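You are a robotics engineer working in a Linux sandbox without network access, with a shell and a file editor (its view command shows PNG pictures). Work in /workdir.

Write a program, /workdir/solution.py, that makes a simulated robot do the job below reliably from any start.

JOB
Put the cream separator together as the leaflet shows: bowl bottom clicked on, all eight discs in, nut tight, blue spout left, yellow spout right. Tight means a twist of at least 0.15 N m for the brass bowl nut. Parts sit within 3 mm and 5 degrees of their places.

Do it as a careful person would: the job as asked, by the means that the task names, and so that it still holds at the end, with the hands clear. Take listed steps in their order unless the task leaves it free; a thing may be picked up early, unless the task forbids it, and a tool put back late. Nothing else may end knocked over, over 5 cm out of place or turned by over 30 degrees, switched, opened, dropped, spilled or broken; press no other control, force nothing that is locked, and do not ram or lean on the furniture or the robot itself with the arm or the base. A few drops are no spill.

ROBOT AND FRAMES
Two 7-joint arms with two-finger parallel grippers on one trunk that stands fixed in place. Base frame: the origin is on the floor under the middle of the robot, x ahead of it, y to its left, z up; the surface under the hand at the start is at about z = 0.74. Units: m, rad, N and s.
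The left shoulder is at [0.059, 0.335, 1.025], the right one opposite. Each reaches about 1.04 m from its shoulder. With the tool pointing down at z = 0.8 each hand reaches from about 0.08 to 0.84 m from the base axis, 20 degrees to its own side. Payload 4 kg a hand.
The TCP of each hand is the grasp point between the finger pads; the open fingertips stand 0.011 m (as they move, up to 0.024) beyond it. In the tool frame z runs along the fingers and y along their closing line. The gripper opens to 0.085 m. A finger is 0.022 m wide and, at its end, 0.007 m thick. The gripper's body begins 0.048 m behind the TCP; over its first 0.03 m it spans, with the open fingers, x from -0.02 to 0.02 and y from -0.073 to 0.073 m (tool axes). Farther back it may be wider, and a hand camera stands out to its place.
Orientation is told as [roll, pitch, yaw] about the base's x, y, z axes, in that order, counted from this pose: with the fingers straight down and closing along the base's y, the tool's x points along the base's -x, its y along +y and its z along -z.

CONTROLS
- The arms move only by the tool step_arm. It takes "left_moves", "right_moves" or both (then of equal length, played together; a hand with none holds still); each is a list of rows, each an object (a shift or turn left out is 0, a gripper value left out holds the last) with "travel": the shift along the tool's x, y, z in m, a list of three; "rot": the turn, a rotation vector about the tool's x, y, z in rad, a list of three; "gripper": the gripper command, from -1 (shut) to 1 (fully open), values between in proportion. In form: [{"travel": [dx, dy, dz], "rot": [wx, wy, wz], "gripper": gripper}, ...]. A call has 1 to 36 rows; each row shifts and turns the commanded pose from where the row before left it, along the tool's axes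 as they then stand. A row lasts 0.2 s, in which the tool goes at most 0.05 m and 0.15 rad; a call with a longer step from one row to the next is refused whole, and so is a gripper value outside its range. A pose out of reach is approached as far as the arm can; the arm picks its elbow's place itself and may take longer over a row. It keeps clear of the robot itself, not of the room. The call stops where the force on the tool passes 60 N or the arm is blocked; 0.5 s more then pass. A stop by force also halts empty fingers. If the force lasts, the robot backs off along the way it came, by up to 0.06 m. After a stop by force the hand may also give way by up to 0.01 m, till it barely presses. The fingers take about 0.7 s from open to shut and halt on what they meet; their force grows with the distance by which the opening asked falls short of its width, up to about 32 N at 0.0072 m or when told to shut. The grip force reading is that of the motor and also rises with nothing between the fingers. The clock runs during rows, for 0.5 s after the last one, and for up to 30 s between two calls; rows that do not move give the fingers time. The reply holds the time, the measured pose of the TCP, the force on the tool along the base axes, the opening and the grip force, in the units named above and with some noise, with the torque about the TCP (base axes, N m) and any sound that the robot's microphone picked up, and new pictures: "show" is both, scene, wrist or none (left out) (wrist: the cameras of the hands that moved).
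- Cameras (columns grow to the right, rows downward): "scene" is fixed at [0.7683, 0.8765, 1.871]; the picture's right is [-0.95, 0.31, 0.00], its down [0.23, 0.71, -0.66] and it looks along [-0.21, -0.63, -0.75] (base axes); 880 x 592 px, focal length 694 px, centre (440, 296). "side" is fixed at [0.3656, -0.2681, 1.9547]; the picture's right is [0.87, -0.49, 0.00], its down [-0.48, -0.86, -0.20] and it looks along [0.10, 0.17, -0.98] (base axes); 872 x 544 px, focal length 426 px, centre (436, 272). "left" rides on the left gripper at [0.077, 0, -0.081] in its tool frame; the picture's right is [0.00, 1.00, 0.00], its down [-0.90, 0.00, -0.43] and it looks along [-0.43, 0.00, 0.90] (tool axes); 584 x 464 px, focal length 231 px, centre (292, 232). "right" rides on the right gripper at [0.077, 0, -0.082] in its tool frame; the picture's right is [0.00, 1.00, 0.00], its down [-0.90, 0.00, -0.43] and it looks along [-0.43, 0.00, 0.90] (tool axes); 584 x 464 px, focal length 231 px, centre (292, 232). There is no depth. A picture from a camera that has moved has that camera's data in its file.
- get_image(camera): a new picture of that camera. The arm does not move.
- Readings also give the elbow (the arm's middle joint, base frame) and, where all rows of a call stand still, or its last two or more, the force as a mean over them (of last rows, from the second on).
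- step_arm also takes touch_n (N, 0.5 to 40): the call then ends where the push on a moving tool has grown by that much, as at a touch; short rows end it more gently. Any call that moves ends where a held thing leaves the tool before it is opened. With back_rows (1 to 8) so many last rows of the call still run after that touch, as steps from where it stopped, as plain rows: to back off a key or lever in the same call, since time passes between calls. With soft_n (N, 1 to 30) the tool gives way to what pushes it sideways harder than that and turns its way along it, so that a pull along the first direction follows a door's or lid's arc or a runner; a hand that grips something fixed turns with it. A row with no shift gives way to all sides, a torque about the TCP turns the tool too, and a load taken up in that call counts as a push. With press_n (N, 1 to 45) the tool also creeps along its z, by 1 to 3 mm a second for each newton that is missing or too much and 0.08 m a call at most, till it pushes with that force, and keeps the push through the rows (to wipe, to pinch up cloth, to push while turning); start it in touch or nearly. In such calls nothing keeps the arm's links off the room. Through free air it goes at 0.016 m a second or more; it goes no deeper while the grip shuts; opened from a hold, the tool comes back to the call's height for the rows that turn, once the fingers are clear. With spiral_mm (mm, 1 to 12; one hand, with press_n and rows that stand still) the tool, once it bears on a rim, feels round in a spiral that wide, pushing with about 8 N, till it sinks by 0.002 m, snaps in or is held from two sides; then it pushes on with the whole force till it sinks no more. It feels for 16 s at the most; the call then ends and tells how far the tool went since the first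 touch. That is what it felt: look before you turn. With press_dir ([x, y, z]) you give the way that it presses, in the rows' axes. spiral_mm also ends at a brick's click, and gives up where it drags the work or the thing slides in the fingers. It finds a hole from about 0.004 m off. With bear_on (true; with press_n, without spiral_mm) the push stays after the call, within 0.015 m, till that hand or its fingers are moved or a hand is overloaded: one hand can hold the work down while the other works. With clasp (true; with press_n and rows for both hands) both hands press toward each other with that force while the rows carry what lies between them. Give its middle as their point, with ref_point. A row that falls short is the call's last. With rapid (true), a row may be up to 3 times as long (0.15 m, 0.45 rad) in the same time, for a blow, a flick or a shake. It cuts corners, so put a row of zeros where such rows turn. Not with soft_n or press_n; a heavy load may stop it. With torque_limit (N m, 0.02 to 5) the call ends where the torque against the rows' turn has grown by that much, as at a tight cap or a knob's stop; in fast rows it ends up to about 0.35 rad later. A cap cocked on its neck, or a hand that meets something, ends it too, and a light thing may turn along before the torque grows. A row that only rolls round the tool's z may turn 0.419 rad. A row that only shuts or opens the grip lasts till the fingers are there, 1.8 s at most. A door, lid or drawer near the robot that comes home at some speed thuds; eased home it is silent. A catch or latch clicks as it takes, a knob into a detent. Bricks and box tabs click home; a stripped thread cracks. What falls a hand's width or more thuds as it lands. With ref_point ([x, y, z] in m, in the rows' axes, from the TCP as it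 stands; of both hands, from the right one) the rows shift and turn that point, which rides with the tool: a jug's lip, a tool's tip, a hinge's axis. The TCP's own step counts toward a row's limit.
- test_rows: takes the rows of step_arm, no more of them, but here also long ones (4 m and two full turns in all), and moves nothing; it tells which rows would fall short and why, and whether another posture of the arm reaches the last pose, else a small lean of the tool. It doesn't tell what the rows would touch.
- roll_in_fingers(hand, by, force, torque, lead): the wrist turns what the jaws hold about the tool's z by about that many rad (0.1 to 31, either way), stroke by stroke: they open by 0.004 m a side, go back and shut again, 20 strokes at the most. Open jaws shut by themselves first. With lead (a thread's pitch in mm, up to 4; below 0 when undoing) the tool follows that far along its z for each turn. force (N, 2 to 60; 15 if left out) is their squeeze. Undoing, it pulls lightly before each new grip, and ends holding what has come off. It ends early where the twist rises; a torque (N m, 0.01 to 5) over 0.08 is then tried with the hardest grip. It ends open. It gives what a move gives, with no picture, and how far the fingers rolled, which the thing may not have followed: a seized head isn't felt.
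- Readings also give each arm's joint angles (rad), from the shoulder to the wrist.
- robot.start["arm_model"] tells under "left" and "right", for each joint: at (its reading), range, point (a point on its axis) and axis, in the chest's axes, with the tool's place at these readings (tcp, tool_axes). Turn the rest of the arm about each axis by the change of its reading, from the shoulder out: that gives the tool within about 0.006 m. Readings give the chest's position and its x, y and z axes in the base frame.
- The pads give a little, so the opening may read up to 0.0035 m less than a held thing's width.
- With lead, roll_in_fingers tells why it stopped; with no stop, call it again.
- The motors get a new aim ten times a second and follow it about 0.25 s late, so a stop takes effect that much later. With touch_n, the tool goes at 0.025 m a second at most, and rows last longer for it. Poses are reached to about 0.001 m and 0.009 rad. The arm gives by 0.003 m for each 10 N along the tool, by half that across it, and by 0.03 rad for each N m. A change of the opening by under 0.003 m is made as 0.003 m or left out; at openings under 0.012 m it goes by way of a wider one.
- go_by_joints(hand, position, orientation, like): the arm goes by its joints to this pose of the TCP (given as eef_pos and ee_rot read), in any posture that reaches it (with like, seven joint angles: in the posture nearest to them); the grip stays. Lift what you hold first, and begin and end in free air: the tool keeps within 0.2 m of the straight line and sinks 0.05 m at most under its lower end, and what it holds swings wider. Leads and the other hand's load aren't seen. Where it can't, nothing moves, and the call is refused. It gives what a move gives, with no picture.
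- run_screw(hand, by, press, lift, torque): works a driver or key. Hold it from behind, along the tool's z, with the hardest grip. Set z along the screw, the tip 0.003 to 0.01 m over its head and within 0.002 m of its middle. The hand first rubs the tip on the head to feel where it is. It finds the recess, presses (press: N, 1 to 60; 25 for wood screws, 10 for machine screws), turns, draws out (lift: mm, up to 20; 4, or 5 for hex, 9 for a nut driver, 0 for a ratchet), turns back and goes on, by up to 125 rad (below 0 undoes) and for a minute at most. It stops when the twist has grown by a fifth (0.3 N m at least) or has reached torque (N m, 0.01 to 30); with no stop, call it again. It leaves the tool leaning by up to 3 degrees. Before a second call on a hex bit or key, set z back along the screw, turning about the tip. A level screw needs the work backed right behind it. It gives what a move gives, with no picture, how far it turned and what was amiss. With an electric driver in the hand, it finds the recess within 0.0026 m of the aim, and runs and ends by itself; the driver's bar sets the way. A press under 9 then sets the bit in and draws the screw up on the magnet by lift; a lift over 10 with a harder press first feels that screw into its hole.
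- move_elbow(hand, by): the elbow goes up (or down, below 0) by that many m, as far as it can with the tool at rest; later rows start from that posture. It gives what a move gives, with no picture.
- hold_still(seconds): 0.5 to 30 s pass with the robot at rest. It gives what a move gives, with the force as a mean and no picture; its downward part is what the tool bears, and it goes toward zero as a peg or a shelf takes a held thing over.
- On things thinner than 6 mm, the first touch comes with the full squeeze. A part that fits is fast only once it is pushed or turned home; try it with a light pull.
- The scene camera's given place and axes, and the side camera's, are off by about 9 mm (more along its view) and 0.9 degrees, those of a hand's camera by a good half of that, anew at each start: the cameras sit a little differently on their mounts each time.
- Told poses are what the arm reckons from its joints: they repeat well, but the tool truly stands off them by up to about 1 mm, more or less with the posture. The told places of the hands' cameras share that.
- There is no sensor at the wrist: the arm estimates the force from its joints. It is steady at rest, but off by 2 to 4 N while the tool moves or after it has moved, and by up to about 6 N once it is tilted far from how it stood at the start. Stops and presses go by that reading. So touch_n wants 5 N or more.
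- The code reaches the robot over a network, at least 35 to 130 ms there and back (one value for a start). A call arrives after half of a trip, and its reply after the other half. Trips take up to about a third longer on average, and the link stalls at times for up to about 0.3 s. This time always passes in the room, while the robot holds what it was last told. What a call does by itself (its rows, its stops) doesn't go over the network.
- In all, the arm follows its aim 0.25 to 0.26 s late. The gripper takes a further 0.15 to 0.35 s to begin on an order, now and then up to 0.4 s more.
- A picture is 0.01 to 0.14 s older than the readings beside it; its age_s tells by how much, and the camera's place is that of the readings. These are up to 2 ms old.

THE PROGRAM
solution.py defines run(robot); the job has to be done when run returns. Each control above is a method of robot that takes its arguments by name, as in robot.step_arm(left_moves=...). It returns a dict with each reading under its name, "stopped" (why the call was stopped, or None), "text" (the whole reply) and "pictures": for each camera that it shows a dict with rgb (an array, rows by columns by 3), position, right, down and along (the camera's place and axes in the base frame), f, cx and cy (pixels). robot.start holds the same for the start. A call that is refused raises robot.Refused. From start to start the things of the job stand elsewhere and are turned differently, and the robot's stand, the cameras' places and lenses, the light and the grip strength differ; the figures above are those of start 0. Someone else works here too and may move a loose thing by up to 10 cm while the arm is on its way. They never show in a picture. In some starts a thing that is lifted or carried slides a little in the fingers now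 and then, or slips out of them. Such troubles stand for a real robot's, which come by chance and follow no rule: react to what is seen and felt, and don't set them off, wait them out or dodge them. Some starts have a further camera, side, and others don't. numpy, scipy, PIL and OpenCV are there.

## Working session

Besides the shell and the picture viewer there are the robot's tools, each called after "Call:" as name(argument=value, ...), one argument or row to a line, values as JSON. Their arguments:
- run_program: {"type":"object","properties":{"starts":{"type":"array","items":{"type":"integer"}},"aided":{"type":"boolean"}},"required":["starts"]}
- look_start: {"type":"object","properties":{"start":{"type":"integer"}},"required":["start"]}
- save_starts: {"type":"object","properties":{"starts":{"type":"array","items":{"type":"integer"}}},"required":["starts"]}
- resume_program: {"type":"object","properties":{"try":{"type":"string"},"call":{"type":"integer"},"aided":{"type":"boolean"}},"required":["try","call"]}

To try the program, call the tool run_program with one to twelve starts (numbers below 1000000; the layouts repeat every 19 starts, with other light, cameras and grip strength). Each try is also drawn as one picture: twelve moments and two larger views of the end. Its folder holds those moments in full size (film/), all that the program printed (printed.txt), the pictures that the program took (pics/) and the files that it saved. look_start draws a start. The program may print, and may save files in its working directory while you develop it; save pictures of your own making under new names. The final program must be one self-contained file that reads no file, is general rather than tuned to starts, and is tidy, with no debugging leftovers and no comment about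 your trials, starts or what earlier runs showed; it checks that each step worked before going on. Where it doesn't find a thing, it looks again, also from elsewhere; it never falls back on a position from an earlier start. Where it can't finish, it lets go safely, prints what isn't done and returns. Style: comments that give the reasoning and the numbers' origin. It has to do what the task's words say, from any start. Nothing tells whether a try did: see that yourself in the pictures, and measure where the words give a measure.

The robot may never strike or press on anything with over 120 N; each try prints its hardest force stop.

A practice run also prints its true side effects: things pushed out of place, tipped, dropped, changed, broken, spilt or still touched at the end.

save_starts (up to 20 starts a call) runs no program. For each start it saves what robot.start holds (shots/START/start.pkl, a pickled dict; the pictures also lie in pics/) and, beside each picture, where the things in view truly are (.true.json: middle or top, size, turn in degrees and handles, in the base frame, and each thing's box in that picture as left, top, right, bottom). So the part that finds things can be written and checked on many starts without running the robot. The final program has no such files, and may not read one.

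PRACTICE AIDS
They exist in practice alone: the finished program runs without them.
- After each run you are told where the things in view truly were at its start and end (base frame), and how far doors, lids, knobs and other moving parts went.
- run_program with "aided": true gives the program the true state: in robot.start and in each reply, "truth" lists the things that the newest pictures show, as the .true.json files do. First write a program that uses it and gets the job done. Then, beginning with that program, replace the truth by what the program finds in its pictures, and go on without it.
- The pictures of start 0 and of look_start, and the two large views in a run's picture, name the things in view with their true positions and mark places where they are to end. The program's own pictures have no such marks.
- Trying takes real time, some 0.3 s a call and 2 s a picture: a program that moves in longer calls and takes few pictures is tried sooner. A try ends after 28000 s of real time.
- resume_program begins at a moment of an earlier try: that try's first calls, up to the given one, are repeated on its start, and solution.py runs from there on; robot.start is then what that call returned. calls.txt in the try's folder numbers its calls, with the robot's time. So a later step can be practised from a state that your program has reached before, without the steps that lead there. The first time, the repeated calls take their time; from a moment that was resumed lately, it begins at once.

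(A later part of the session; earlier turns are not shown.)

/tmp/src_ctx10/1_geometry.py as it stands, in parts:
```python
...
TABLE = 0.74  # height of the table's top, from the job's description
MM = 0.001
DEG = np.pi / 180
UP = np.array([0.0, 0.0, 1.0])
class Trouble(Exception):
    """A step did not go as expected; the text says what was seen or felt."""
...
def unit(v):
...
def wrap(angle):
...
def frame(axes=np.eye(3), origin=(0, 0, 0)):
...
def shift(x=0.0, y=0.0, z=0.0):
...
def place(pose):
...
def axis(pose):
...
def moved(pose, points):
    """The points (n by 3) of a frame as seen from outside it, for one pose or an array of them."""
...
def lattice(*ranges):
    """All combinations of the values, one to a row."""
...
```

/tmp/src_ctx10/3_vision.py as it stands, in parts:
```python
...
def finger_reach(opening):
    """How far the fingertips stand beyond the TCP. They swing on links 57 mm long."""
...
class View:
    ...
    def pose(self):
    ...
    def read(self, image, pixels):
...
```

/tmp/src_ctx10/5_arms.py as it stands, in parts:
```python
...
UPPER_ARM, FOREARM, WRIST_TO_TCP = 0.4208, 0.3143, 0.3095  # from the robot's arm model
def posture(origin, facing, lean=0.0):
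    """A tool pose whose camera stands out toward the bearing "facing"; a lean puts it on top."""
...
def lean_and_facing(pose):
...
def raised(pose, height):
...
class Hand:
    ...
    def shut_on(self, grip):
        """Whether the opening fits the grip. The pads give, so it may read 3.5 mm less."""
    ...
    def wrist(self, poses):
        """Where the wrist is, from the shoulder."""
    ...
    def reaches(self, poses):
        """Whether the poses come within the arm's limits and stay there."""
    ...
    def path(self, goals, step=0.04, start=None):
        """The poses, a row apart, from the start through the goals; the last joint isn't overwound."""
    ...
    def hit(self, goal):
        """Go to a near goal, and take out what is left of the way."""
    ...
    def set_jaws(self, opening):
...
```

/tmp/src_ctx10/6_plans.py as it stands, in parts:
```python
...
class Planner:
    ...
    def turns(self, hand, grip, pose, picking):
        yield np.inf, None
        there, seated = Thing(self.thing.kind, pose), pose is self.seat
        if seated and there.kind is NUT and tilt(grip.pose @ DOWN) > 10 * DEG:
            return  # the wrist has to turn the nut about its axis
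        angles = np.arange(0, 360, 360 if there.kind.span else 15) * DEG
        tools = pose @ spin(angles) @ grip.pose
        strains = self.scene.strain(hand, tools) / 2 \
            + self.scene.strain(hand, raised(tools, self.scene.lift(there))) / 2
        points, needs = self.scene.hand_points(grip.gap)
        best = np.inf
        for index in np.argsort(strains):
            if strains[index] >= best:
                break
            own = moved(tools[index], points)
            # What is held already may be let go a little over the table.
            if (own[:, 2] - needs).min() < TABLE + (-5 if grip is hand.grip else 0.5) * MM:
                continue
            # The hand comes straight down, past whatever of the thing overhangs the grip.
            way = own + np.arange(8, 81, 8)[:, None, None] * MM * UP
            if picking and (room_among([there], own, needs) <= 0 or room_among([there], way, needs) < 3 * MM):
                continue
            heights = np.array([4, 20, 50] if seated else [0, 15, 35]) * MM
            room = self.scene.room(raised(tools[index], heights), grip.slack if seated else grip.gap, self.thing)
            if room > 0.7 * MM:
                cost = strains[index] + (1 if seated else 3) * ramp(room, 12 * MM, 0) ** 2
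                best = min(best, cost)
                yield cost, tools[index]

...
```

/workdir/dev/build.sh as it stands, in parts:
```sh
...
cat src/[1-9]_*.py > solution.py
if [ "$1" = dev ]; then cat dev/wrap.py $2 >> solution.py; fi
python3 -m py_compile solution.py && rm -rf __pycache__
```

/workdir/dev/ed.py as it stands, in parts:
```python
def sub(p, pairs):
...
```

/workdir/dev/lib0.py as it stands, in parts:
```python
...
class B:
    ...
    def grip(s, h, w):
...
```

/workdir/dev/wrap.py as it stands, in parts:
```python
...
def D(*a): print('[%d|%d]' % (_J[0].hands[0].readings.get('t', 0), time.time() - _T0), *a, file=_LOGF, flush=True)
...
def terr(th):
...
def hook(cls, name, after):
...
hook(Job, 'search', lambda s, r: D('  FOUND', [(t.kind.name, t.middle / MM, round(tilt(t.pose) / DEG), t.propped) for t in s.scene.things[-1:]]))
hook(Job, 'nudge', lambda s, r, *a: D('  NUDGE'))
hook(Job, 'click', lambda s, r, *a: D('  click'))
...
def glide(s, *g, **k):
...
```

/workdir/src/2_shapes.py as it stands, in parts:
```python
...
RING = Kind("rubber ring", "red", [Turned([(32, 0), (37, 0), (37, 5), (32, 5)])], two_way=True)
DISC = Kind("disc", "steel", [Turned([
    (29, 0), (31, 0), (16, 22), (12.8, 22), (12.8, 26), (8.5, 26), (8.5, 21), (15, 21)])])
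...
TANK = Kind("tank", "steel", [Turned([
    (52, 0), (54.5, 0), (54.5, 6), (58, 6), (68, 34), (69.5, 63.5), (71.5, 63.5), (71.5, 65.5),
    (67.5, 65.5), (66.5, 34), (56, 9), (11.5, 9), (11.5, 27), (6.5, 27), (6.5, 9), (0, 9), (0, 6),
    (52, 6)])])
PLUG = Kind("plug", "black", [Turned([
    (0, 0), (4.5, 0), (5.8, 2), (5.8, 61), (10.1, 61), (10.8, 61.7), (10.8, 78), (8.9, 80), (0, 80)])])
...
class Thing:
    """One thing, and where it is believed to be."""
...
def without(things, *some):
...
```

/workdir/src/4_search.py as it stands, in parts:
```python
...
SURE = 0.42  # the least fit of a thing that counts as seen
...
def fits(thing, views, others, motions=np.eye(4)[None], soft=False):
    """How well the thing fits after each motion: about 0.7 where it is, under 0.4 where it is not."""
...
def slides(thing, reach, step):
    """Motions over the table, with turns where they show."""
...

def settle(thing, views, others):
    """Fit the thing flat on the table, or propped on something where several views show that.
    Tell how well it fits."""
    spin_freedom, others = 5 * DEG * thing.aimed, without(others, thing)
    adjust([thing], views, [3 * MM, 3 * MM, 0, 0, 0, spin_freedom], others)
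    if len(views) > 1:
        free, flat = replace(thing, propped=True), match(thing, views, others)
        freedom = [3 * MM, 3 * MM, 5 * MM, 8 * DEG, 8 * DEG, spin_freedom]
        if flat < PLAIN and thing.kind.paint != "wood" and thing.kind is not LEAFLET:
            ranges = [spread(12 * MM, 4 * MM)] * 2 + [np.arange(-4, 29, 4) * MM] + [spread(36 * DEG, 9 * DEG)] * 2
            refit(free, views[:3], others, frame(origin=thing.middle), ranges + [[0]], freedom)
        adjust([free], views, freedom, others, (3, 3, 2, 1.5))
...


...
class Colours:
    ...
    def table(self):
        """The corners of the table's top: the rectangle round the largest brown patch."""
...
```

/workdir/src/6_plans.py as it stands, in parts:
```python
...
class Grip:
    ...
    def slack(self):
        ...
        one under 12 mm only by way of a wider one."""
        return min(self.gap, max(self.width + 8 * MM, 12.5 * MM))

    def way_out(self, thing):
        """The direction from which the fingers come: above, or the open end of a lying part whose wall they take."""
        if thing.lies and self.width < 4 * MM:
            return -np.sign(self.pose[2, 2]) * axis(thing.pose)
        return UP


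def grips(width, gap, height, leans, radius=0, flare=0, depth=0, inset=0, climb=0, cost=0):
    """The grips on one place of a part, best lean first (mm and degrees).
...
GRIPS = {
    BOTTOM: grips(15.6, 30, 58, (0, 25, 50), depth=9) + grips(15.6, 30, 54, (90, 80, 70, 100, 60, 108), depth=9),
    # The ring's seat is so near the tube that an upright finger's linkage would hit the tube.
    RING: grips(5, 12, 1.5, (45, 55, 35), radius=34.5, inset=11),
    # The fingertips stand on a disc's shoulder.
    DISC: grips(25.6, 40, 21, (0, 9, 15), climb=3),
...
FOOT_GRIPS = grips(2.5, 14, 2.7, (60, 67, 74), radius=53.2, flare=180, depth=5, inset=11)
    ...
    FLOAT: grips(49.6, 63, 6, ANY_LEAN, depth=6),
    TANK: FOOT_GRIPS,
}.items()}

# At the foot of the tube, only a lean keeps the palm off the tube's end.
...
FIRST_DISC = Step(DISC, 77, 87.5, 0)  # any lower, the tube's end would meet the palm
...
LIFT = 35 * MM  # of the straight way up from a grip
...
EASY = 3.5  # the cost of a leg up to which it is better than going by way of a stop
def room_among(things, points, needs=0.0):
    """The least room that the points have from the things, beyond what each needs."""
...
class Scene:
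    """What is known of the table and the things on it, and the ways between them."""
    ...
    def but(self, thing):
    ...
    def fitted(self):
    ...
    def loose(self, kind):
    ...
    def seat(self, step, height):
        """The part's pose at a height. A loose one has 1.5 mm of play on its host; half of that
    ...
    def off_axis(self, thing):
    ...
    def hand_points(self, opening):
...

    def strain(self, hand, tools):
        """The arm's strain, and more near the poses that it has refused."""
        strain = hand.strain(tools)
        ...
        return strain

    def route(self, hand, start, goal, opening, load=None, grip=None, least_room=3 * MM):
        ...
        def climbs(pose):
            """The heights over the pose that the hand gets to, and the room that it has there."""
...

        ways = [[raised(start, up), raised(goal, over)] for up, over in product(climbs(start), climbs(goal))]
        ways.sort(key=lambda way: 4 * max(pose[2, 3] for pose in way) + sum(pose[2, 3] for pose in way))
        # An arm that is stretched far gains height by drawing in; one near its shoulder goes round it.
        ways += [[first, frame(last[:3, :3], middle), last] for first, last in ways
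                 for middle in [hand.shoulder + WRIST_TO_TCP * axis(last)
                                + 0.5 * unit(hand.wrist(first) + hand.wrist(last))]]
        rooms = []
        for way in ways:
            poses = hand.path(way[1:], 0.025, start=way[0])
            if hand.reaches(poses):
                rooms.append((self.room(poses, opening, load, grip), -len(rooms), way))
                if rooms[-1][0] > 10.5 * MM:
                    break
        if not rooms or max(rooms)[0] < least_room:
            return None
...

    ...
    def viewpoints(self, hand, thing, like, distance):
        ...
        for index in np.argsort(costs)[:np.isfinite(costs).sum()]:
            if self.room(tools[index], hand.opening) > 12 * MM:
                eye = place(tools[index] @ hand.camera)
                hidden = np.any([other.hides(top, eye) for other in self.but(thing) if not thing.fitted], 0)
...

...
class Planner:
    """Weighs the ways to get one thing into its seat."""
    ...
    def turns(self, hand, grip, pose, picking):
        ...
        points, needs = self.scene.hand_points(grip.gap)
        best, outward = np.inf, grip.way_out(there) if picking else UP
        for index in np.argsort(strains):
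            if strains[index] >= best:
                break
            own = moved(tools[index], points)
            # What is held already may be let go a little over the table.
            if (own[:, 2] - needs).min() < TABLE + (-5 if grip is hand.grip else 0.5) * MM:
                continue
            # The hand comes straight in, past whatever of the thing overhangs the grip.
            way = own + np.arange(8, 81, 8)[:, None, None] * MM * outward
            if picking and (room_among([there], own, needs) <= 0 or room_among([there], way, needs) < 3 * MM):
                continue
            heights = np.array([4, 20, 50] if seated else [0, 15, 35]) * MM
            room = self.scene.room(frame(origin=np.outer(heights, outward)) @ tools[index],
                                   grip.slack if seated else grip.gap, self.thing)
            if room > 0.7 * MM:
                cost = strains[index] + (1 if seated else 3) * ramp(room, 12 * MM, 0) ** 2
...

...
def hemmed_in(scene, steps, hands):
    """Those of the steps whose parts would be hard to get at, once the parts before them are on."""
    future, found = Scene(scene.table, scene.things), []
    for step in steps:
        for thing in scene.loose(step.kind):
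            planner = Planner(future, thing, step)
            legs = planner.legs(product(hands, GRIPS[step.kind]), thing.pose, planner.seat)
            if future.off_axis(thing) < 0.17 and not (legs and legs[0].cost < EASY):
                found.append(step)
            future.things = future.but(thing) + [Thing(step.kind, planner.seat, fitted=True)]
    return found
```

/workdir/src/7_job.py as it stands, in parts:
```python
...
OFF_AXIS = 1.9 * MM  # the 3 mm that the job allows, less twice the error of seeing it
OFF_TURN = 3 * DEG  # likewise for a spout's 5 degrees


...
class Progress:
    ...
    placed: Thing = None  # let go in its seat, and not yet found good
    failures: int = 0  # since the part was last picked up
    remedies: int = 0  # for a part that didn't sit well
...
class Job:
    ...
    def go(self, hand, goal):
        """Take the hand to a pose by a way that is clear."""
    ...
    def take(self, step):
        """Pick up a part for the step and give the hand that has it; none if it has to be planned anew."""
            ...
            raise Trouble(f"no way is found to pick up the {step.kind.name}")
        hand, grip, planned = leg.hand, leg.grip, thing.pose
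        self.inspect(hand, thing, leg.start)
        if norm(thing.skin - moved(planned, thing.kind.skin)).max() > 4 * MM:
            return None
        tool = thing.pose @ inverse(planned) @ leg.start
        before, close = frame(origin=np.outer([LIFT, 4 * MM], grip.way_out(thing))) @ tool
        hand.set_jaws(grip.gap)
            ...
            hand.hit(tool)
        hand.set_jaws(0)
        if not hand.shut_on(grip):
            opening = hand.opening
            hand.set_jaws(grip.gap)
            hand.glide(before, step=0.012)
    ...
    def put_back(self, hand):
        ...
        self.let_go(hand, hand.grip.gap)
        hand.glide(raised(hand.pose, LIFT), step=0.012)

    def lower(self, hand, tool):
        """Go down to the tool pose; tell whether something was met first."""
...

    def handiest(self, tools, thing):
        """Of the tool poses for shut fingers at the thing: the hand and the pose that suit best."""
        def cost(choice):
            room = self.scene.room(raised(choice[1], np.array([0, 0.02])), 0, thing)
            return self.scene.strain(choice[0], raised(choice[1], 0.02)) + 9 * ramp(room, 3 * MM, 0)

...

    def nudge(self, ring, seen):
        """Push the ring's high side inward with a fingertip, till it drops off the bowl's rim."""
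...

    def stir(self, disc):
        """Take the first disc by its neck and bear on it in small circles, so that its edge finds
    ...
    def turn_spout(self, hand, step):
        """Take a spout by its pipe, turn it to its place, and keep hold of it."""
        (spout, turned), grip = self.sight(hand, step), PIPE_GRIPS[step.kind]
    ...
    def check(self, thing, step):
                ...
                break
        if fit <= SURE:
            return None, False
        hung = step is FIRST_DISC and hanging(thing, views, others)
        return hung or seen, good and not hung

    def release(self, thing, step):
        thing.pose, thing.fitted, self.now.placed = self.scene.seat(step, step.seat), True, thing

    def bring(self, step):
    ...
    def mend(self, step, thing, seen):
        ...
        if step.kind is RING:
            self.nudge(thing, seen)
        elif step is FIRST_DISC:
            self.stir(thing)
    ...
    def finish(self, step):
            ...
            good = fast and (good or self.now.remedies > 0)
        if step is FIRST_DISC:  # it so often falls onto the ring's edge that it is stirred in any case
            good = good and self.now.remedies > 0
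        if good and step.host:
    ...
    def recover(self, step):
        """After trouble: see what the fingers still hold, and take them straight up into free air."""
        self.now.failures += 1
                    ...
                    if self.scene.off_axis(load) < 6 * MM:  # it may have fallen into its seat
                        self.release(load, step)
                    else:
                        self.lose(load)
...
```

```bash
cd /workdir; cat dev/state.py dev/pl.py dev/rv.py dev/ed.py dev/an.sh; cat dev/t64.py; ls runs | tail -30
```

```text
"""state.py run view -> dev/x_state.py (the job's belief at that view) and the call number of that picture"""
exec(open('/workdir/dev/pl.py').read())
import base64
run,n=sys.argv[1],int(sys.argv[2]); R=Run(run); r=R.L[n]
blob=dict(things=r['things'],mounts={s:(h.mount,h.camera) for s,h in R.hands.items()},side=r['side'])
calls=[l.split()[0] for l in open(R.dir+'/calls.txt') if 'get_image' in l]
open('/workdir/dev/x_state.py','w').write('''
import base64
_B = pickle.loads(base64.b64decode(%r))
_KINDS = {k.name: k for k in list(globals().values()) if isinstance(k, Kind)}
def restore(job):
    T = [Thing(_KINDS[n], p, f) for n, p, f, h in _B['things']]
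    b = next(t for t in T if t.kind is BASE); T.sort(key=lambda t: (t is not b, not t.fitted, t.pose[2, 3])); x, y = place(b.pose)[:2]
    job.scene = Scene(np.float32([(x - .24, y - .635), (x + .435, y - .635), (x + .435, y + .635), (x - .24, y + .635)]), T)
    for h in job.hands: h.mount, h.camera = _B['mounts'][h.side]; h.heard = 'snap'
    job.to_do = STEPS[sum(t.fitted for t in T) - 1:]; job.tight = True
    return next(h for h in job.hands if h.side == _B['side'])
''' % base64.b64encode(pickle.dumps(blob)).decode())
print('call',calls[n],r['by'],r['side'],[t[0] for t in r['things'] if t[2]][-2:],'held',[t[0] for t in r['things'] if t[3]])
"""planner replay"""
exec(open('/workdir/dev/bh.py').read())
def desc(p):
    l, f = lean_and_facing(p); return '(%.3f,%.3f,%.3f f%d l%d)' % (*place(p), f / DEG, norm(l) / DEG)
def mkscene(T):
    b=next(t for t in T if t.kind is BASE); T.sort(key=lambda t:t is not b); x,y=place(b.pose)[:2]
    return Scene(np.float32([(x-.24,y-.635),(x+.435,y-.635),(x+.435,y+.635),(x-.24,y+.635)]),T)
def mkhands(R=None):
    hs=[]
    for s in ('left','right'):
        h=Hand(None,{s+'_ee_rot':[0,0,0],s+'_eef_pos':[0,0,0]},s); h.pose=h.home; h.readings={s+'_joint angles':[0]*7,s+'_opening':.085}; h.camera=R.hands[s].camera if R else None; hs.append(h)
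    return hs
def topview(sc,path='/tmp/o.png'):
    im=np.full((800,1400,3),230,np.uint8); f=lambda p:np.c_[700-p[:,1]*1000,1100-p[:,0]*1000].astype(np.int32)
    cv2.polylines(im,[f(sc.table)],True,(0,0,0))
    for t in sc.things:
        p=f(t.footprint()[:,0]); cv2.polylines(im,[p],True,(200,0,0)); cv2.putText(im,t.kind.name[:9],tuple(int(a) for a in p.mean(0)-(25,0)),0,.4,(0,0,0))
    cv2.imwrite(path,cv2.resize(im[100:],None,fx=.7,fy=.7,interpolation=cv2.INTER_AREA))
"""views of real-solution runs"""
import sys,pickle,glob,time,numpy as np
sys.path.insert(0,'/workdir/dev')
from mont import mont,lab
for f in sorted(glob.glob('/workdir/src/[1-7]_*.py')): exec(compile(open(f).read(),f,'exec'))
np.set_printoptions(precision=1,suppress=True,linewidth=200)
KINDS={k.name:k for k in list(globals().values()) if isinstance(k,Kind)}
class Run:
    def __init__(s,run):
        s.dir=glob.glob(f'/workdir/runs/{run}')[0]; s.L=[]
        for name in sorted(glob.glob(s.dir+'/views*.pkl')):
            f=open(name,'rb')
            while f.peek(1):
                r=pickle.load(f); s.L+=r if isinstance(r,list) else [r]
        assert s.L
        s.hands={}
        for side in ('left','right'):
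            h=s.hands[side]=Hand(None,{side+'_ee_rot':[0,0,0],side+'_eef_pos':[0,0,0]},side); last=[r for r in s.L if r['side']==side]
            if last: h.mount=last[-1]['mount']; h.camera=last[-1]['camera']
    def rgb(s,n): return cv2.imdecode(s.L[n]['picture']['rgb'],1)
    def view(s,n):
        r=s.L[n]; h=s.hands[r['side']]; h.readings=r['st']; h.brown=h.brown
        v=View(dict(r['picture'],rgb=s.rgb(n)),h); v.rgb=s.rgb(n); v.n=n; return v
    def things(s,n):
        out=[]
        for name,pose,fitted,held in s.L[n]['things']:
            t=Thing(KINDS[name],pose.copy(),fitted); t.held=held; out.append(t)
        return out
def over(v,things,sc=2,crop=None,others=None,mask=False,gap=4):
    im=v.rgb.copy()
    if mask: im[~v.free]=(im[~v.free]*.6+[0,80,0]).astype(np.uint8)
    im=cv2.resize(im,None,fx=sc,fy=sc,interpolation=cv2.INTER_CUBIC)
    for t in things:
        P,n=v.lines(t,[o for o in (others or things) if o is not t],gap)
        for x,y in ((v.project(P)[0]+.5)*sc-.5).round().astype(int): im[max(y-(sc>2),0):y+1,max(x-(sc>2),0):x+1]=(255,0,255)
    if crop is not None: im=im[int(max(crop[1],0)*sc):int(crop[3]*sc),int(max(crop[0],0)*sc):int(crop[2]*sc)]
    return im
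def zoom(v,t,size=420,others=None,k=1.05,draw=True):
    u,d=v.project(t.middle); r=min(t.kind.bound*v.focal/d*k,290); sc=size/(2*r)
    return over(v,([t] if draw is True else draw or []),sc,(u[0]-r,u[1]-r,u[0]+r,u[1]+r),others)[:size,:size]
def sheet(ims,cols,path='/tmp/o.png',names=None):
    H=max(i.shape[0] for i in ims); W=max(i.shape[1] for i in ims); rows=-(-len(ims)//cols)
    out=np.zeros((rows*H,cols*W,3),np.uint8)
    for n,i in enumerate(ims):
        y,x=n//cols*H,n%cols*W; out[y:y+i.shape[0],x:x+i.shape[1]]=i
        if names: cv2.putText(out,str(names[n]),(x+3,y+14),0,.45,(255,255,0),1,cv2.LINE_AA)
    cv2.imwrite(path,out[...,::-1])
def sub(p, pairs):
    p='/workdir/'+p; s=open(p).read()
    for a,b in pairs:
        assert s.count(a)==1,(p,a[:80],s.count(a))
        s=s.replace(a,b)
    open(p,'w').write(s)
#!/bin/sh
# anomalies of runs: an.sh 020 [width]
for d in /workdir/runs/$1*; do echo "== $(basename $d) $(grep '^\[' $d/dev.txt | tail -1 | cut -d' ' -f1)"
awk '/^\[[0-9|]*\] [A-Z]/{cur=$2 $3} /!!|NUDGE|UNSEEN|CANNOT|SPIRAL|STOP|FOUND|heard|Error|hook error|stopped:/ && !/heard: snap|torque asked/{ $1=$1; print cur ": " $0}' $d/dev.txt | uniq -f2 | cut -c1-${2:-190} | head -${3:-14}; done
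exec(open('/workdir/dev/pl.py').read())
def refind(run,kind):
    R=Run(run); T=R.things(-1); sc=mkscene(T); hs=mkhands(R)
    for h in R.hands.values(): h.brown=None
    vs=[R.view(n) for n in (-2,-1)]; th=find([kind],vs,T,sc.table,fallen=True)[0]; settle(th,vs,T); T.append(th)
    return R,sc,hs,th
def why(sc,hs,th,G):
  for h in hs:
   for g in G:
    tools=th.pose@spin(np.arange(0,360,15)*DEG)@g.pose; st=h.strain(tools)+h.strain(raised(tools,.035))
    out=[]
    for t,s in zip(tools,st):
        pts,needs=sc.hand_points(g.gap); own=moved(t,pts)
        if np.isfinite(s) and (own[:,2]-needs).min()>TABLE:
            way=own+np.arange(8,81,8)[:,None,None]*MM*UP
            out.append('%s s%.1f own %.0f/%.0f room %.0f'%(desc(t)[19:],s/2,room_among([th],own,needs)/MM,room_among([th],way,needs)/MM,sc.room(raised(t,np.array([0,.015,.035])),g.gap,th)/MM))
    if out: print(h.side,round(tilt(g.pose@DOWN)/DEG),out[:4])
if __name__=='__main__':
    R,sc,hs,th=refind('030*114',BOTTOM); print(th.middle/MM, axis(th.pose)); sc.margin=MM; why(sc,hs,th,GRIPS[BOTTOM]); topview(sc,'/tmp/a.png')
    pickle.dump([(t.kind.name,t.pose,t.fitted) for t in sc.things],open('/tmp/s114.pkl','wb'))
    R,sc,hs,th=refind('030*111',PLUG); print(th.middle/MM, axis(th.pose),place(sc.base.pose)/MM); sc.margin=MM; why(sc,hs,th,GRIPS[PLUG]); topview(sc,'/tmp/b.png')
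    pickle.dump([(t.kind.name,t.pose,t.fitted) for t in sc.things],open('/tmp/s111.pkl','wb'))
    cv2.imwrite('/tmp/o.png',np.vstack([cv2.imread('/tmp/a.png')[:300],cv2.imread('/tmp/b.png')[150:]]))
028_start81
028_start82
028_start85
028_start86
028_start87
028_start88
028_start91
028_start94
029_start100
029_start101
029_start102
029_start103
029_start104
029_start95
029_start96
029_start97
029_start98
029_start99
030_start105
030_start106
030_start107
030_start108
030_start109
030_start110
030_start111
030_start112
030_start113
030_start114
030_start115
030_start118
```

```bash
cd /workdir; for s in 107 110 111 118; do echo "== $s"; grep -n "PLUG" runs/030_start$s/dev.txt | head -1 | cut -d: -f1 | xargs -I{} tail -n +{} runs/030_start$s/dev.txt | grep -v "SIGHT\|turned" | cut -c1-170 | head -16; done; echo; grep -h "PLUG" runs/02[6-9]*/dev.txt runs/030*/dev.txt | cut -d' ' -f3,4,5,7,11- | sort -k2 | awk '{printf "%s | ", $0; if (NR%2==0) print ""}' | head -40
```

```text
== 107
[1267|5184] PLUG left c2.4 (0.497,-0.159,0.819 f29 l59) (0.528,-0.069,1.034 f-45 l59)  seat
[1276|5212]   inspect v166 0.43 no truth 
[1278|5216] !! plug: no clear way for the left hand
[1278|5231]   NOWAY
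[1278|5231] !! plug: no way is found to pick up the plug
[1303|5284]   FOUND [('plug', array([ 508.8, -151.8,  780. ]), 0, False)]
[1303|5300]   NOWAY
[1303|5300] !! plug: no way is found to pick up the plug
[1334|5365]   FOUND [('plug', array([ 509.3, -152.2,  780. ]), 0, False)]
[1334|5381]   NOWAY
[1334|5381] !! plug: no way is found to pick up the plug
[1385|5490]   FOUND [('plug', array([ 509.3, -152.1,  780. ]), 0, False)]
[1385|5506]   NOWAY
[1385|5506] !! plug: no way is found to pick up the plug
[1385|5506] !! Gave up: the plug couldn't be put in. Not done: plug
[1407|5544] END peak MB 227 cpu 194
== 110
[1222|5353] PLUG right c3.2 (0.511,-0.121,0.812 f59 l85) (0.416,-0.236,0.812 f75 l85)  STOP tilt 0>0>0
[1229|5368] !! plug: the right arm fell short
[1240|5392] PLUG left c3.2 (0.509,-0.117,0.819 f45 l59) (0.416,-0.206,0.819 f-75 l59)  STOP tilt 0>0>0
[1255|5423]   inspect v161 0.50 no truth 
[1257|5427] !! plug: no clear way for the left hand
[1269|5457] PLUG right c3.5 (0.519,-0.124,0.812 f89 l85) (0.360,-0.177,0.812 f89 l85)  STOP tilt 0>0>0
[1275|5470]      ['stopped in row 2 (right hand): the force on the tool passed its limit at 60 N (the readings are from after the stop); the commanded pose is now the me'
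[1275|5470] !! plug: stopped in row 2 (right hand): the force on the tool passed its limit at 60 N (the readings are from after the stop); the commanded pose is now the m
[1277|5483] PLUG right c3.6 (0.512,-0.119,0.819 f59 l59) (0.416,-0.234,0.819 f75 l59)  STOP tilt 0>0>0
[1289|5505]   inspect v163 0.54 no truth 
[1291|5509] !! plug: no clear way for the right hand
[1291|5525] PLUG right c4.5 (0.523,-0.123,0.812 f105 l85) (0.364,-0.176,0.812 f105 l85)  STOP tilt 0>0>0
[1303|5541]   inspect v165 0.45 no truth 
[1303|5541] !! plug: no clear way for the right hand
[1310|5556] PLUG left c4.6 (0.508,-0.113,0.823 f-149 l45) (0.363,0.088,0.823 f-75 l45)  STOP tilt 0>0>0
[1323|5585]   inspect v167 0.46 no truth 
== 111
[1213|5135] PLUG right c2.2 (0.573,0.039,0.823 f135 l45) (0.592,-0.091,1.038 f-75 l45)  seat
[1226|5171]   inspect v156 0.59 no truth 
[1239|5206]   fingers 0.59 v158 no truth op 22.0 chg [-0.4  0.1  0.5] 0.8
[1239|5208]   held right c2.1 (0.573,0.039,0.858 f134 l44) (0.592,-0.091,1.038 f-75 l44)  seat
[1239|5214]   NOLOW
[1248|5239]      ['stopped in row 9 (right hand): the held thing left the tool; the commanded pose is now the measured one']
[1248|5239] !! plug: stopped in row 9 (right hand): the held thing left the tool; the commanded pose is now the measured one
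[1265|5278]   FOUND [('plug', array([549.9,  48.7, 749. ]), 85, False)]
[1265|5278]   NOWAY
[1265|5278] !! plug: no way is found to pick up the plug
[1274|5298]   FOUND [('plug', array([549.6,  48.9, 749. ]), 85, False)]
[1274|5298]   NOWAY
[1274|5298] !! plug: no way is found to pick up the plug
[1280|5315]   FOUND [('plug', array([549.8,  48.8, 749. ]), 85, False)]
[1280|5316]   NOWAY
[1280|5316] !! plug: no way is found to pick up the plug
== 118
[1146|4832] PLUG left c2.1 (0.617,0.018,0.819 f-120 l59) (0.529,-0.020,1.034 f-45 l59)  seat
[1160|4858]   inspect v156 0.43 no truth 
[1163|4862] !! plug: no clear way for the left hand
[1163|4874] PLUG left c2.8 (0.614,0.012,0.825 f59 l29) (0.529,0.200,0.825 f0 l29)  STOP tilt 0>0>0
[1182|4906]   inspect v159 0.44 no truth 
[1194|4931]   fingers 0.42 v161 no truth op 22.0 chg [-0.2  0.   0.2] 0.2
[1194|4939]   held left c2.3 (0.614,0.013,0.860 f60 l29) (0.529,0.200,0.825 f0 l29)  STOP tilt 0>0>0
[1200|4948]   fingers 0.65 v162 no truth op 22.0 chg [-0.   0.   0.2] 0.3
[1205|4959]   lower  [-19.4 229.7  -0.5] [-1.4  2.5  1.2]
[1210|4970]   set down
[1210|4971] PLUG left c0.3 (0.516,0.200,0.827 f0 l15) (0.537,-0.026,1.042 f-59 l14)  seat
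[1213|4976]   inspect v163 0.62 no truth 
[1223|4997]   fingers 0.66 v165 no truth op 22.0 chg [-0.1 -0.3 -0.2] 0.5
[1223|4999]   held left c0.3 (0.516,0.199,0.862 f0 l14) (0.537,-0.026,1.042 f-60 l15)  seat
[1231|5026]   fingers 0.64 v166 no truth op 22.0 chg [ 0.   0.  -0.1] 0.1
[1231|5026]   host 0.80 moved [-0.1 -0.4] at [539.  -30.6]

right c0.2 (0.398,-0.119,0.828 l0)  seat | right c0.2 (0.620,-0.175,0.828 l0)  seat | 
right c0.3 (0.271,0.021,0.828 l0)  seat | left c0.3 (0.516,0.200,0.827 l15)  seat | 
right c0.3 (0.681,-0.361,0.827 l15)  seat | left c0.5 (0.586,0.228,0.827 l15)  seat | 
right c0.6 (0.690,0.015,0.825 l29)  seat | left c0.7 (0.748,0.095,0.825 l29)  seat | 
left c1.0 (0.747,0.098,0.823 l45)  seat | left c1.3 (0.490,-0.185,0.819 l59)  seat | 
right c1.4 (0.706,-0.082,0.819 l59)  seat | left c1.7 (0.463,-0.045,0.819 l59)  seat | 
left c2.1 (0.617,0.018,0.819 l59)  seat | right c2.2 (0.527,-0.056,0.767 l25)  seat | 
right c2.2 (0.573,0.039,0.823 l45)  seat | left c2.4 (0.497,-0.159,0.819 l59)  seat | 
left c2.8 (0.614,0.012,0.825 l29)  STOP tilt 0>0>0 | left c2.9 (0.616,0.009,0.825 l29)  STOP tilt 0>0>0 | 
left c2.9 (0.616,0.009,0.825 l29)  STOP tilt 0>0>0 | left c2.9 (0.616,0.010,0.825 l29)  STOP tilt 0>0>0 | 
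left c2.9 (0.616,0.010,0.825 l29)  STOP tilt 0>0>0 | left c2.9 (0.616,0.010,0.825 l29)  STOP tilt 0>0>0 | 
left c2.9 (0.616,0.010,0.825 l29)  STOP tilt 0>0>0 | left c2.9 (0.616,0.010,0.825 l29)  STOP tilt 0>0>0 | 
left c2.9 (0.616,0.010,0.825 l29)  STOP tilt 0>0>0 | left c2.9 (0.616,0.010,0.825 l29)  STOP tilt 0>0>0 | 
left c2.9 (0.616,0.010,0.825 l29)  STOP tilt 0>0>0 | left c2.9 (0.616,0.010,0.825 l29)  STOP tilt 0>0>0 | 
left c2.9 (0.616,0.010,0.825 l29)  STOP tilt 0>0>0 | left c2.9 (0.616,0.010,0.825 l29)  STOP tilt 0>0>0 | 
left c2.9 (0.616,0.010,0.825 l29)  STOP tilt 0>0>0 | left c2.9 (0.616,0.010,0.825 l29)  STOP tilt 0>0>0 | 
left c3.2 (0.509,-0.117,0.819 l59)  STOP tilt 0>0>0 | right c3.2 (0.511,-0.121,0.812 l85)  STOP tilt 0>0>0 | 
right c3.5 (0.519,-0.124,0.812 l85)  STOP tilt 0>0>0 | right c3.6 (0.512,-0.119,0.819 l59)  STOP tilt 0>0>0 | 
right c4.5 (0.523,-0.123,0.812 l85)  STOP tilt 0>0>0 | left c4.6 (0.508,-0.113,0.823 l45)  STOP tilt 0>0>0 | 
left c5.0 (0.504,-0.115,0.812 l84)  seat | right c5.1 (0.513,-0.120,0.819 l59)  STOP tilt 0>0>0 | 
```

```bash
cd /workdir; for d in runs/02[7-9]* runs/030*; do n=$(grep -c SIGHT $d/dev.txt); [ $n -gt 0 ] && echo "$(basename $d) $(grep 'SIGHT' $d/dev.txt | awk '{printf "%s %s  ", $3, $5}') | $(grep SIGHT $d/dev.txt | tail -1 | grep -o 'y-\?[0-9][0-9]*' | tr '\n' ' ')"; done; grep "SIGHT\|turned op" runs/030_start109/dev.txt | cut -c1-230
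```

```text
028_start79 blue -1.5  yell 1.3  blue -2.5   | y-92 y-89 
028_start82 blue 3.7  blue 3.7  yell -1.5  blue 0.0  yell 0.0  blue 0.0  yell 7.0  blue 0.0  yell 7.0  blue -1.0  yell 1.0  blue 0.0  yell -7.0  blue 0.0  yell -7.0  blue -1.0  yell -0.0  blue -6.0  blue -7.0  yell 6.0  blue 0.0  yell 0.0  blue 7.0  blue 7.0  yell -5.0  blue 0.0  yell 0.0   | y-90 y-90 
028_start85 blue -0.7  yell 0.8  blue -1.7  yell 8.8  blue -0.7  yell 8.8  blue -1.0  yell 0.0  blue -1.0  yell -8.0  blue -1.0  yell -7.0  blue 0.0  yell -2.0  blue -6.0  blue -5.0  yell 3.0  blue -1.0  yell 0.0  blue 5.0  blue 6.0  blue 5.0  yell -5.0  blue 0.0  yell 0.0   | y-90 y-90 
028_start86 blue 0.7  yell 0.4  blue 0.7  yell 8.4  blue 0.7  yell 7.4  blue -1.0  yell 2.0  blue 0.0  yell -6.0  blue -1.0  yell -5.0  blue 0.0  yell 1.0  blue -6.0  blue -6.0  yell 4.0  blue 0.0  yell 1.0  blue 7.0  blue 7.0  yell -5.0  blue -1.0  yell 0.0   | y-90 y-90 
028_start87 blue -2.3  yell -6.1  blue -3.3  blue -3.3  yell -4.1  blue 1.0  yell 0.0  blue 0.0  yell 8.0  blue 1.0  yell 8.0  blue 1.0  yell 1.0  blue 1.0  yell -7.0  blue 1.0  yell -8.0  blue 1.0  yell 0.0  blue -5.0  blue -5.0  yell 6.0  blue 1.0  yell 0.0  blue 7.0  blue 7.0  yell -7.0  blue 1.0  yell 0.0   | y-90 y-90 
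030_start106 blue 0.6  yell -2.2   | y-90 y-93 
030_start108 blue -3.7  blue -3.7  yell 4.0  blue 0.0  yell 1.0   | y-90 y-90 
030_start109 blue 3.1  blue 3.1  yell -1.7  blue -1.0  yell 0.0   | y-90 y-90 
030_start112 blue 1.2  yell -1.0   | y-88 y-91 
030_start113 blue 0.6  yell 0.1   | y-88 y-90 
030_start115 blue -1.4  yell 1.5   | y-92 y-89 
030_start118 blue 1.9  yell -0.8   | y-89 y-91 
[1316|4921]   SIGHT blue turned 3.1 [ 1.4 -0.1] v176 | amber [-0.6 -0.5] blue [1.9 0. ] y-87 float [ 0.4 -1.5] tank [-0.6 -0.5] yell [ 0.4 -0. ] y-90
[1317|4925]   SIGHT blue turned 3.1 [ 1.1 -0.6] v177 | amber [-0.6 -0.5] blue [1.9 0. ] y-87 float [ 0.4 -1.5] tank [-0.6 -0.5] yell [ 0.4 -0. ] y-90
[1327|4969]   turned op 16.8 [2.4 0.4 2.8] [-0.1  4.  -1.1]
[1332|5022]   SIGHT yell turned -1.7 [ 0.7 -0.8] v178 | amber [ 0.4 -0.5] blue [ 1.9 -0. ] y-89 float [ 1.4 -1.5] tank [ 0.4 -0.5] yell [ 1.4 -0. ] y-92
[1341|5130]   turned op 16.8 [-0.8  0.6  2.4] [-5.1 -1.2 -2.8]
[1349|5221]   SIGHT blue turned -1.0 [ 0.5 -0.3] v179 | amber [6.4 1.5] blue [ 0.4 -1. ] y-90 float [4.4 0.5] tank [-4.6 -4.5] yell [ 0.4 -0. ] y-90
[1350|5224]   SIGHT yell turned 0.0 [ 1.1 -1. ] v180 | amber [6.4 1.5] blue [ 0.4 -1. ] y-90 float [4.4 0.5] tank [-4.6 -4.5] yell [ 0.4 -0. ] y-90
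```

```bash
cd /workdir; cp -r src /tmp/src_ctx11; cat > /tmp/e1.py <<'EOF'
exec(open('/workdir/dev/ed.py').read())
sub('src/6_plans.py',[
('''    def way_out(self, thing):
        """The direction from which the fingers come: above, or the open end of a lying part whose wall they take."""
        if thing.lies and self.width < 4 * MM:
            return -np.sign(self.pose[2, 2]) * axis(thing.pose)
        return UP

''','''''' ),
('''        return min(self.gap, max(self.width + 8 * MM, 12.5 * MM))

''','''        return min(self.gap, max(self.width + 8 * MM, 12.5 * MM))

'''),
('''    TANK: FOOT_GRIPS,
}''','''    TANK: FOOT_GRIPS,
    PLUG: grips(21.6, 36, 70.5, (105, 125, 145), depth=7) + grips(11.6, 26, 25, range(50, 131, 20), depth=4),
}'''),
('''    def strain(self, hand, tools):
        """The arm's strain, and more near''','''    def height(self, tools, opening):
        """How high the hand stays over the table at the tool poses."""
        return moved(tools, self.hand_points(opening)[0])[..., 2].min() - TABLE

    def way_in(self, thing, grip, tool):
        """The direction from which the open fingers get to the grip, past whatever of the thing
        overhangs it: from above, from the open end of a lying part whose wall they take, or else
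        along themselves. None if there is none."""
        points, needs = self.hand_points(grip.gap)
        points = moved(tool, points)
        usual = -np.sign(grip.pose[2, 2]) * axis(thing.pose) if thing.lies and grip.width < 4 * MM else UP
        if room_among([thing], points, needs) > 0:
            for outward in (usual, -axis(tool))[:1 + (tool[2, 2] < 0)]:
                if room_among([thing], points + np.arange(8, 81, 8)[:, None, None] * MM * outward, needs) >= 3 * MM:
                    return outward
        return None

    def away(self, tool):
        """The level direction in which a hand comes out from under the separator."""
        return unit((place(tool @ shift(z=-0.1)) - self.base.middle) * (1, 1, 0))

    def retreat(self, tool, opening):
        """Where an empty hand goes from a tight spot: straight up, unless another way is clearer."""
        ways = frame(origin=np.linspace(0.2, 1, 5)[:, None, None] * LIFT * [UP, -axis(tool), self.away(tool)]) @ tool
        rooms = [min(self.room(way, opening), self.height(way, opening), 3 * MM) for way in ways.swapaxes(0, 1)]
        return ways[-1, np.argmax(rooms + np.array([MM, 0, 0]))]

    def strain(self, hand, tools):
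        """The arm's strain, and more near'''),
('''        ways = [[raised(start, up), raised(goal, over)] for up, over in product(climbs(start), climbs(goal))]
        ways.sort(key=lambda way: 4 * max(pose[2, 3] for pose in way) + sum(pose[2, 3] for pose in way))
        # An arm that is stretched far gains height by drawing in; one near its shoulder goes round it.
        ways += [[first, frame(last[:3, :3], middle), last] for first, last in ways
                 for middle in [hand.shoulder + WRIST_TO_TCP * axis(last)
                                + 0.5 * unit(hand.wrist(first) + hand.wrist(last))]]
        rooms = []
        for way in ways:
            poses = hand.path(way[1:], 0.025, start=way[0])
            if hand.reaches(poses):
                rooms.append((self.room(poses, opening, load, grip), -len(rooms), way))
                if rooms[-1][0] > 10.5 * MM:
                    break
''','''        def exits(pose):
            """The ways up from the pose; where something overhangs it, also after drawing back."""
            found, back = [[raised(pose, height)] for height in climbs(pose)], pose
            if self.room(raised(pose, heights), opening, load, grip) < 3 * MM:
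                least = max(min(self.room(pose, opening, load, grip), 4 * MM) - MM, 0)
                for back in frame(origin=np.outer(np.arange(1, 11) * 15 * MM, self.away(pose))) @ pose:
                    if self.room(back, opening, load, grip) <= least or not np.isfinite(hand.strain(back)):
                        break
                    if self.room(raised(back, heights), opening, load, grip) > 10.5 * MM:
                        return found + [[back, raised(back, height)] for height in climbs(back)]
            return found

        pairs = sorted(product(exits(start), exits(goal)),
                       key=lambda pair: 4 * max(way[-1][2, 3] for way in pair) + sum(way[-1][2, 3] for way in pair))
        rooms = []
        for curved, (out, back) in product((False, True), pairs):
            # An arm that is stretched far gains height by drawing in; one near its shoulder goes round it.
            first, last = out[-1], back[-1]
            middle = hand.shoulder + WRIST_TO_TCP * axis(last) + 0.5 * unit(hand.wrist(first) + hand.wrist(last))
            across = [frame(last[:3, :3], middle)] * curved + [last]
            poses = hand.path(across, 0.025, start=first)
            if hand.reaches(poses):
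                room = min(self.room(poses, opening, load, grip), self.height(poses, opening))
                rooms.append((room, -len(rooms), out + across + back[:-1]))
                if room > 10.5 * MM:
                    break
'''),
('''            if self.room(tools[index], hand.opening) > 12 * MM:
''','''            if self.room(tools[index], hand.opening) > 12 * MM and self.height(tools[index], hand.opening) > 30 * MM:
'''),
('''        best, outward = np.inf, grip.way_out(there) if picking else UP
''','''        best = np.inf
'''),
('''            own = moved(tools[index], points)
            # What is held already may be let go a little over the table.
            if (own[:, 2] - needs).min() < TABLE + (-5 if grip is hand.grip else 0.5) * MM:
                continue
            # The hand comes straight in, past whatever of the thing overhangs the grip.
            way = own + np.arange(8, 81, 8)[:, None, None] * MM * outward
            if picking and (room_among([there], own, needs) <= 0 or room_among([there], way, needs) < 3 * MM):
                continue
            heights = np.array([4, 20, 50] if seated else [0, 15, 35]) * MM
            room = self.scene.room(frame(origin=np.outer(heights, outward)) @ tools[index],
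                                   grip.slack if seated else grip.gap, self.thing)
''','''            # What is held already may be let go a little over the table.
            if (moved(tools[index], points)[:, 2] - needs).min() < TABLE + (-5 if grip is hand.grip else 0.5) * MM:
                continue
            outward = self.scene.way_in(there, grip, tools[index]) if picking else UP
            if outward is None:
                continue
            heights = np.array([4, 20, 50] if seated else [0, 15, 35]) * MM
            shifts = np.unique(np.vstack([np.outer(heights, way) for way in (outward, UP)]), axis=0)
            room = self.scene.room(frame(origin=shifts) @ tools[index], grip.slack if seated else grip.gap, self.thing)
'''),
('''    future, found = Scene(scene.table, scene.things), []
    for step in steps:
        for thing in scene.loose(step.kind):
            planner = Planner(future, thing, step)
            legs = planner.legs(product(hands, GRIPS[step.kind]), thing.pose, planner.seat)
            if future.off_axis(thing) < 0.17 and not (legs and legs[0].cost < EASY):
                found.append(step)
            future.things = future.but(thing) + [Thing(step.kind, planner.seat, fitted=True)]
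    return found
''','''    def cost(planner):
        legs = planner.legs(product(hands, GRIPS[planner.step.kind]), planner.thing.pose, planner.seat)
        return min([EASY] + [leg.cost for leg in legs])

    future, found = Scene(scene.table, scene.things), []
    for step in steps:
        for thing in scene.loose(step.kind):
            if step is not steps[0] and future.off_axis(thing) < 0.17:
                # The same things stand round it, but for those that go on before it.
                bare = Scene(scene.table, without(future.things, *without(future.fitted(), *scene.things)))
                then, now = (cost(Planner(each, thing, step)) for each in (future, bare))
                if then == EASY or then > now + 0.7:  # which is more than two steps of lean
                    found.append(step)
            future.things = future.but(thing) + [Thing(step.kind, future.seat(step, step.stop), fitted=True)]
    return found
'''),
])
sub('src/4_search.py',[
('''def settle(thing, views, others):''','''def on_stack(disc, views, others):
    """Whether a later disc is there. The one under it looks the same 6 mm lower, which a free fit
    can't tell from a small error; so both heights are tried outright."""
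    others = [other for other in others if not (other.fitted and other.kind is DISC)]
    there, under = (fits(replace(disc, pose=raised(disc.pose, height)), views, others,
                         slides(disc, 1.5 * MM, 0.3 * MM)).max() for height in (0, -6 * MM))
    return there > under + 0.005


def settle(thing, views, others):'''),
])
sub('src/7_job.py',[
('''OFF_TURN = 3 * DEG  # likewise for a spout's 5 degrees
''','''OFF_TURN = 3.5 * DEG  # a spout's 5 degrees, less the most that is missed in seeing its turn
'''),
('''    failures: int = 0  # since''','''    dropped: bool = False  # whether it slipped out over its seat, rather than was let go there
    failures: int = 0  # since'''),
('''        hand, grip, planned = leg.hand, leg.grip, thing.pose
''','''        hand, grip, planned = leg.hand, leg.grip, thing.pose
        outward = self.scene.way_in(thing, grip, leg.start)
'''),
('''np.outer([LIFT, 4 * MM], grip.way_out(thing))''','''np.outer([LIFT, 4 * MM], outward)'''),
('''    def handiest(self, tools, thing):
        """Of the tool poses for shut fingers at the thing: the hand and the pose that suit best."""
        def cost(choice):
            room = self.scene.room(raised(choice[1], np.array([0, 0.02])), 0, thing)
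''','''    def handiest(self, tools, thing, opening=0):
        """Of the tool poses at the thing: the hand and the pose that suit best."""
        def cost(choice):
            room = self.scene.room(raised(choice[1], np.array([0, 0.02])), opening, thing)
'''),
('''        hand.set_jaws(0)
        if not hand.shut_on(grip):
            raise Trouble(f"the fingers haven't got the {step.kind.name}'s pipe")
        spout.pose''','''        hand.set_jaws(grip.width + 2 * MM)  # a squeeze would tilt the spout, and all that is on it
        spout.pose'''),
('''"""Take a spout by its pipe, turn it to its place, and keep hold of it."""''','''"""Take a spout's pipe loosely between the fingers, turn it to its place, and keep it there."""'''),
('''        if fit <= SURE:
            return None, False
''','''        if fit <= SURE or self.now.dropped and step.kind is DISC and not on_stack(thing, views, others):
            return None, False
'''),
('''    def release(self, thing, step):
        thing.pose, thing.fitted, self.now.placed = self.scene.seat(step, step.seat), True, thing
''','''    def release(self, thing, step, dropped=False):
        thing.pose, thing.fitted = self.scene.seat(step, step.seat), True
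        self.now.placed, self.now.dropped = thing, dropped
'''),
('''                        self.release(load, step)
''','''                        self.release(load, step, dropped=True)
'''),
('''            self.nudge(thing, seen)
''','''            self.sweep(thing, seen)
'''),
('''        if step is FIRST_DISC:  # it so often falls onto the ring's edge that it is stirred in any case
''','''        if step.kind is RING or step is FIRST_DISC:  # they often hang, by too little to be sure of seeing it
'''),
('''                hand.glide(raised(hand.pose, LIFT), step=0.012)

    def do(''','''                hand.glide(self.scene.retreat(hand.pose, hand.opening), step=0.012)

    def do('''),
('''"""After trouble: see what the fingers still hold, and take them straight up into free air."""''','''"""After trouble: see what the fingers still hold, and take them into free air."""'''),
])
s=open('/workdir/src/7_job.py').read()
a=s.index('    def nudge('); b=s.index('    def stir(')
s=s[:a]+'''    def sweep(self, ring, seen):
        """Pass the open fingers to and fro just over the bowl's rim, on two lines that cross. They
        push a ring that hangs there off the rim, and miss one that is in its seat."""
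        middle, opening = np.r_[seen.middle[:2], TABLE + 83 * MM], 85 * MM  # 2 mm over the rim
        facings = np.arange(24) * 15 * DEG
        for _ in range(2):
            # The lean keeps the palm off the tube, and makes a corner of each pad its lowest point.
            tools = posture(middle, *lattice(facings, np.array([35, 45, 55]) * DEG).T)
            hand, tool = self.handiest(tools @ shift(11 * MM, 0, -finger_reach(opening)), ring, opening)
            hand.set_jaws(opening)
            self.go(hand, raised(tool, 0.02))
            hand.hit(tool)
            for side in (1, -1):  # 7 mm bring a pad 1.5 mm inside the edge of a seated ring
                hand.glide(tool @ shift(y=side * 7 * MM), step=2 * MM, touch_n=7)
            hand.glide(tool, raised(tool, LIFT), step=0.012)
            facings = lean_and_facing(tool)[1] + np.array([-105, -90, -75, 75, 90, 105]) * DEG

'''+s[b:]
open('/workdir/src/7_job.py','w').write(s)
sub('dev/wrap.py',[("hook(Job, 'nudge', lambda s, r, *a: D('  NUDGE'))","hook(Job, 'sweep', lambda s, r, ring, seen: D('  SWEPT', terr(ring)))")])
EOF
python /tmp/e1.py; sed -n 1,25p src/6_plans.py; cat dev/bh.py | head -30; ls dev
```

```text
# ---------------------------------------------------------------------------------------------
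# Grips and seats
# ---------------------------------------------------------------------------------------------

@dataclass(eq=False)
class Grip:
    pose: np.ndarray  # of the tool, in the part's frame
    width: float  # of what lies between the pads
    gap: float  # the opening for coming and going
    cost: float = 0.0
    rough: bool = False  # good only for putting the part on the table

    @property
    def slack(self):
        """The opening for letting go in the seat, where there is little room. The gripper gets to
        one under 12 mm only by way of a wider one."""
        return min(self.gap, max(self.width + 8 * MM, 12.5 * MM))


def grips(width, gap, height, leans, radius=0, flare=0, depth=0, inset=0, climb=0, cost=0):
    """The grips on one place of a part, best lean first (mm and degrees).

    The pads close across the axis, or on a wall at the radius that may flare outward. They meet the
    part at the height, and their ends reach past that by the depth. Where a leaning pad's lower
    corner would hit something, the pad touches nearer to that corner by the inset, or higher by up
"""bench: in-hand cases"""
exec(open('/workdir/dev/rv.py').read())
NAMES = {'rubber ring': RING, 'top disc': TOP_DISC, 'separator disc': DISC, 'hood': HOOD, 'blue': BLUE, 'yellow': YELLOW, 'chamber': CHAMBER, 'red float': FLOAT, 'tank': TANK}
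def truth(r,th):
    best=None
    for t in r['truth']:
        k=next((k for n,k in NAMES.items() if n in t['name']),None)
        if k is th.kind and 'centre' in t:
            c=moved(th.pose,(th.kind.middle+[.0275*(k.span>0),0,0])[None])[0]; e=c-t['centre']
            if best is None or norm(e)<norm(best[0]): best=e/MM,t.get('tilt')
    return best
def cases(pat,by,kinds=None):
    for d in sorted(glob.glob('/workdir/runs/'+pat)):
        try: R=Run(d.split('/')[-1])
        except Exception: continue
        for n,r in enumerate(R.L):
            if r['by'].startswith(by):
                T=R.things(n); h=[t for t in T if t.held]
                if h and (kinds is None or h[0].kind in kinds): yield R,n,h[0],without(T,h[0])
acc.py
an.sh
bh.py
build.sh
cal25.pkl
cal6.pkl
cal6b.pkl
col.py
dry.py
ed.py
exp.py
geo.py
lib0.py
lib1.py
low.py
mont.py
off.py
pl.py
pp.sh
pt.py
rims.py
rs.py
rv.py
scenes.pkl
shape.py
state.py
t1.py
t10.py
t11.py
t12.py
t13.py
t14.py
t15.py
t16.py
t17.py
t18.py
t19.py
t2.py
t3.py
t4.py
t5.py
t6.py
t60.py
t61.py
t62.py
t63.py
t64.py
t7.py
t8.py
t9.py
vt.py
wrap.py
x28.py
x29.py
x_disc.py
x_rel.py
x_short.py
x_state.py
yaw.py
```

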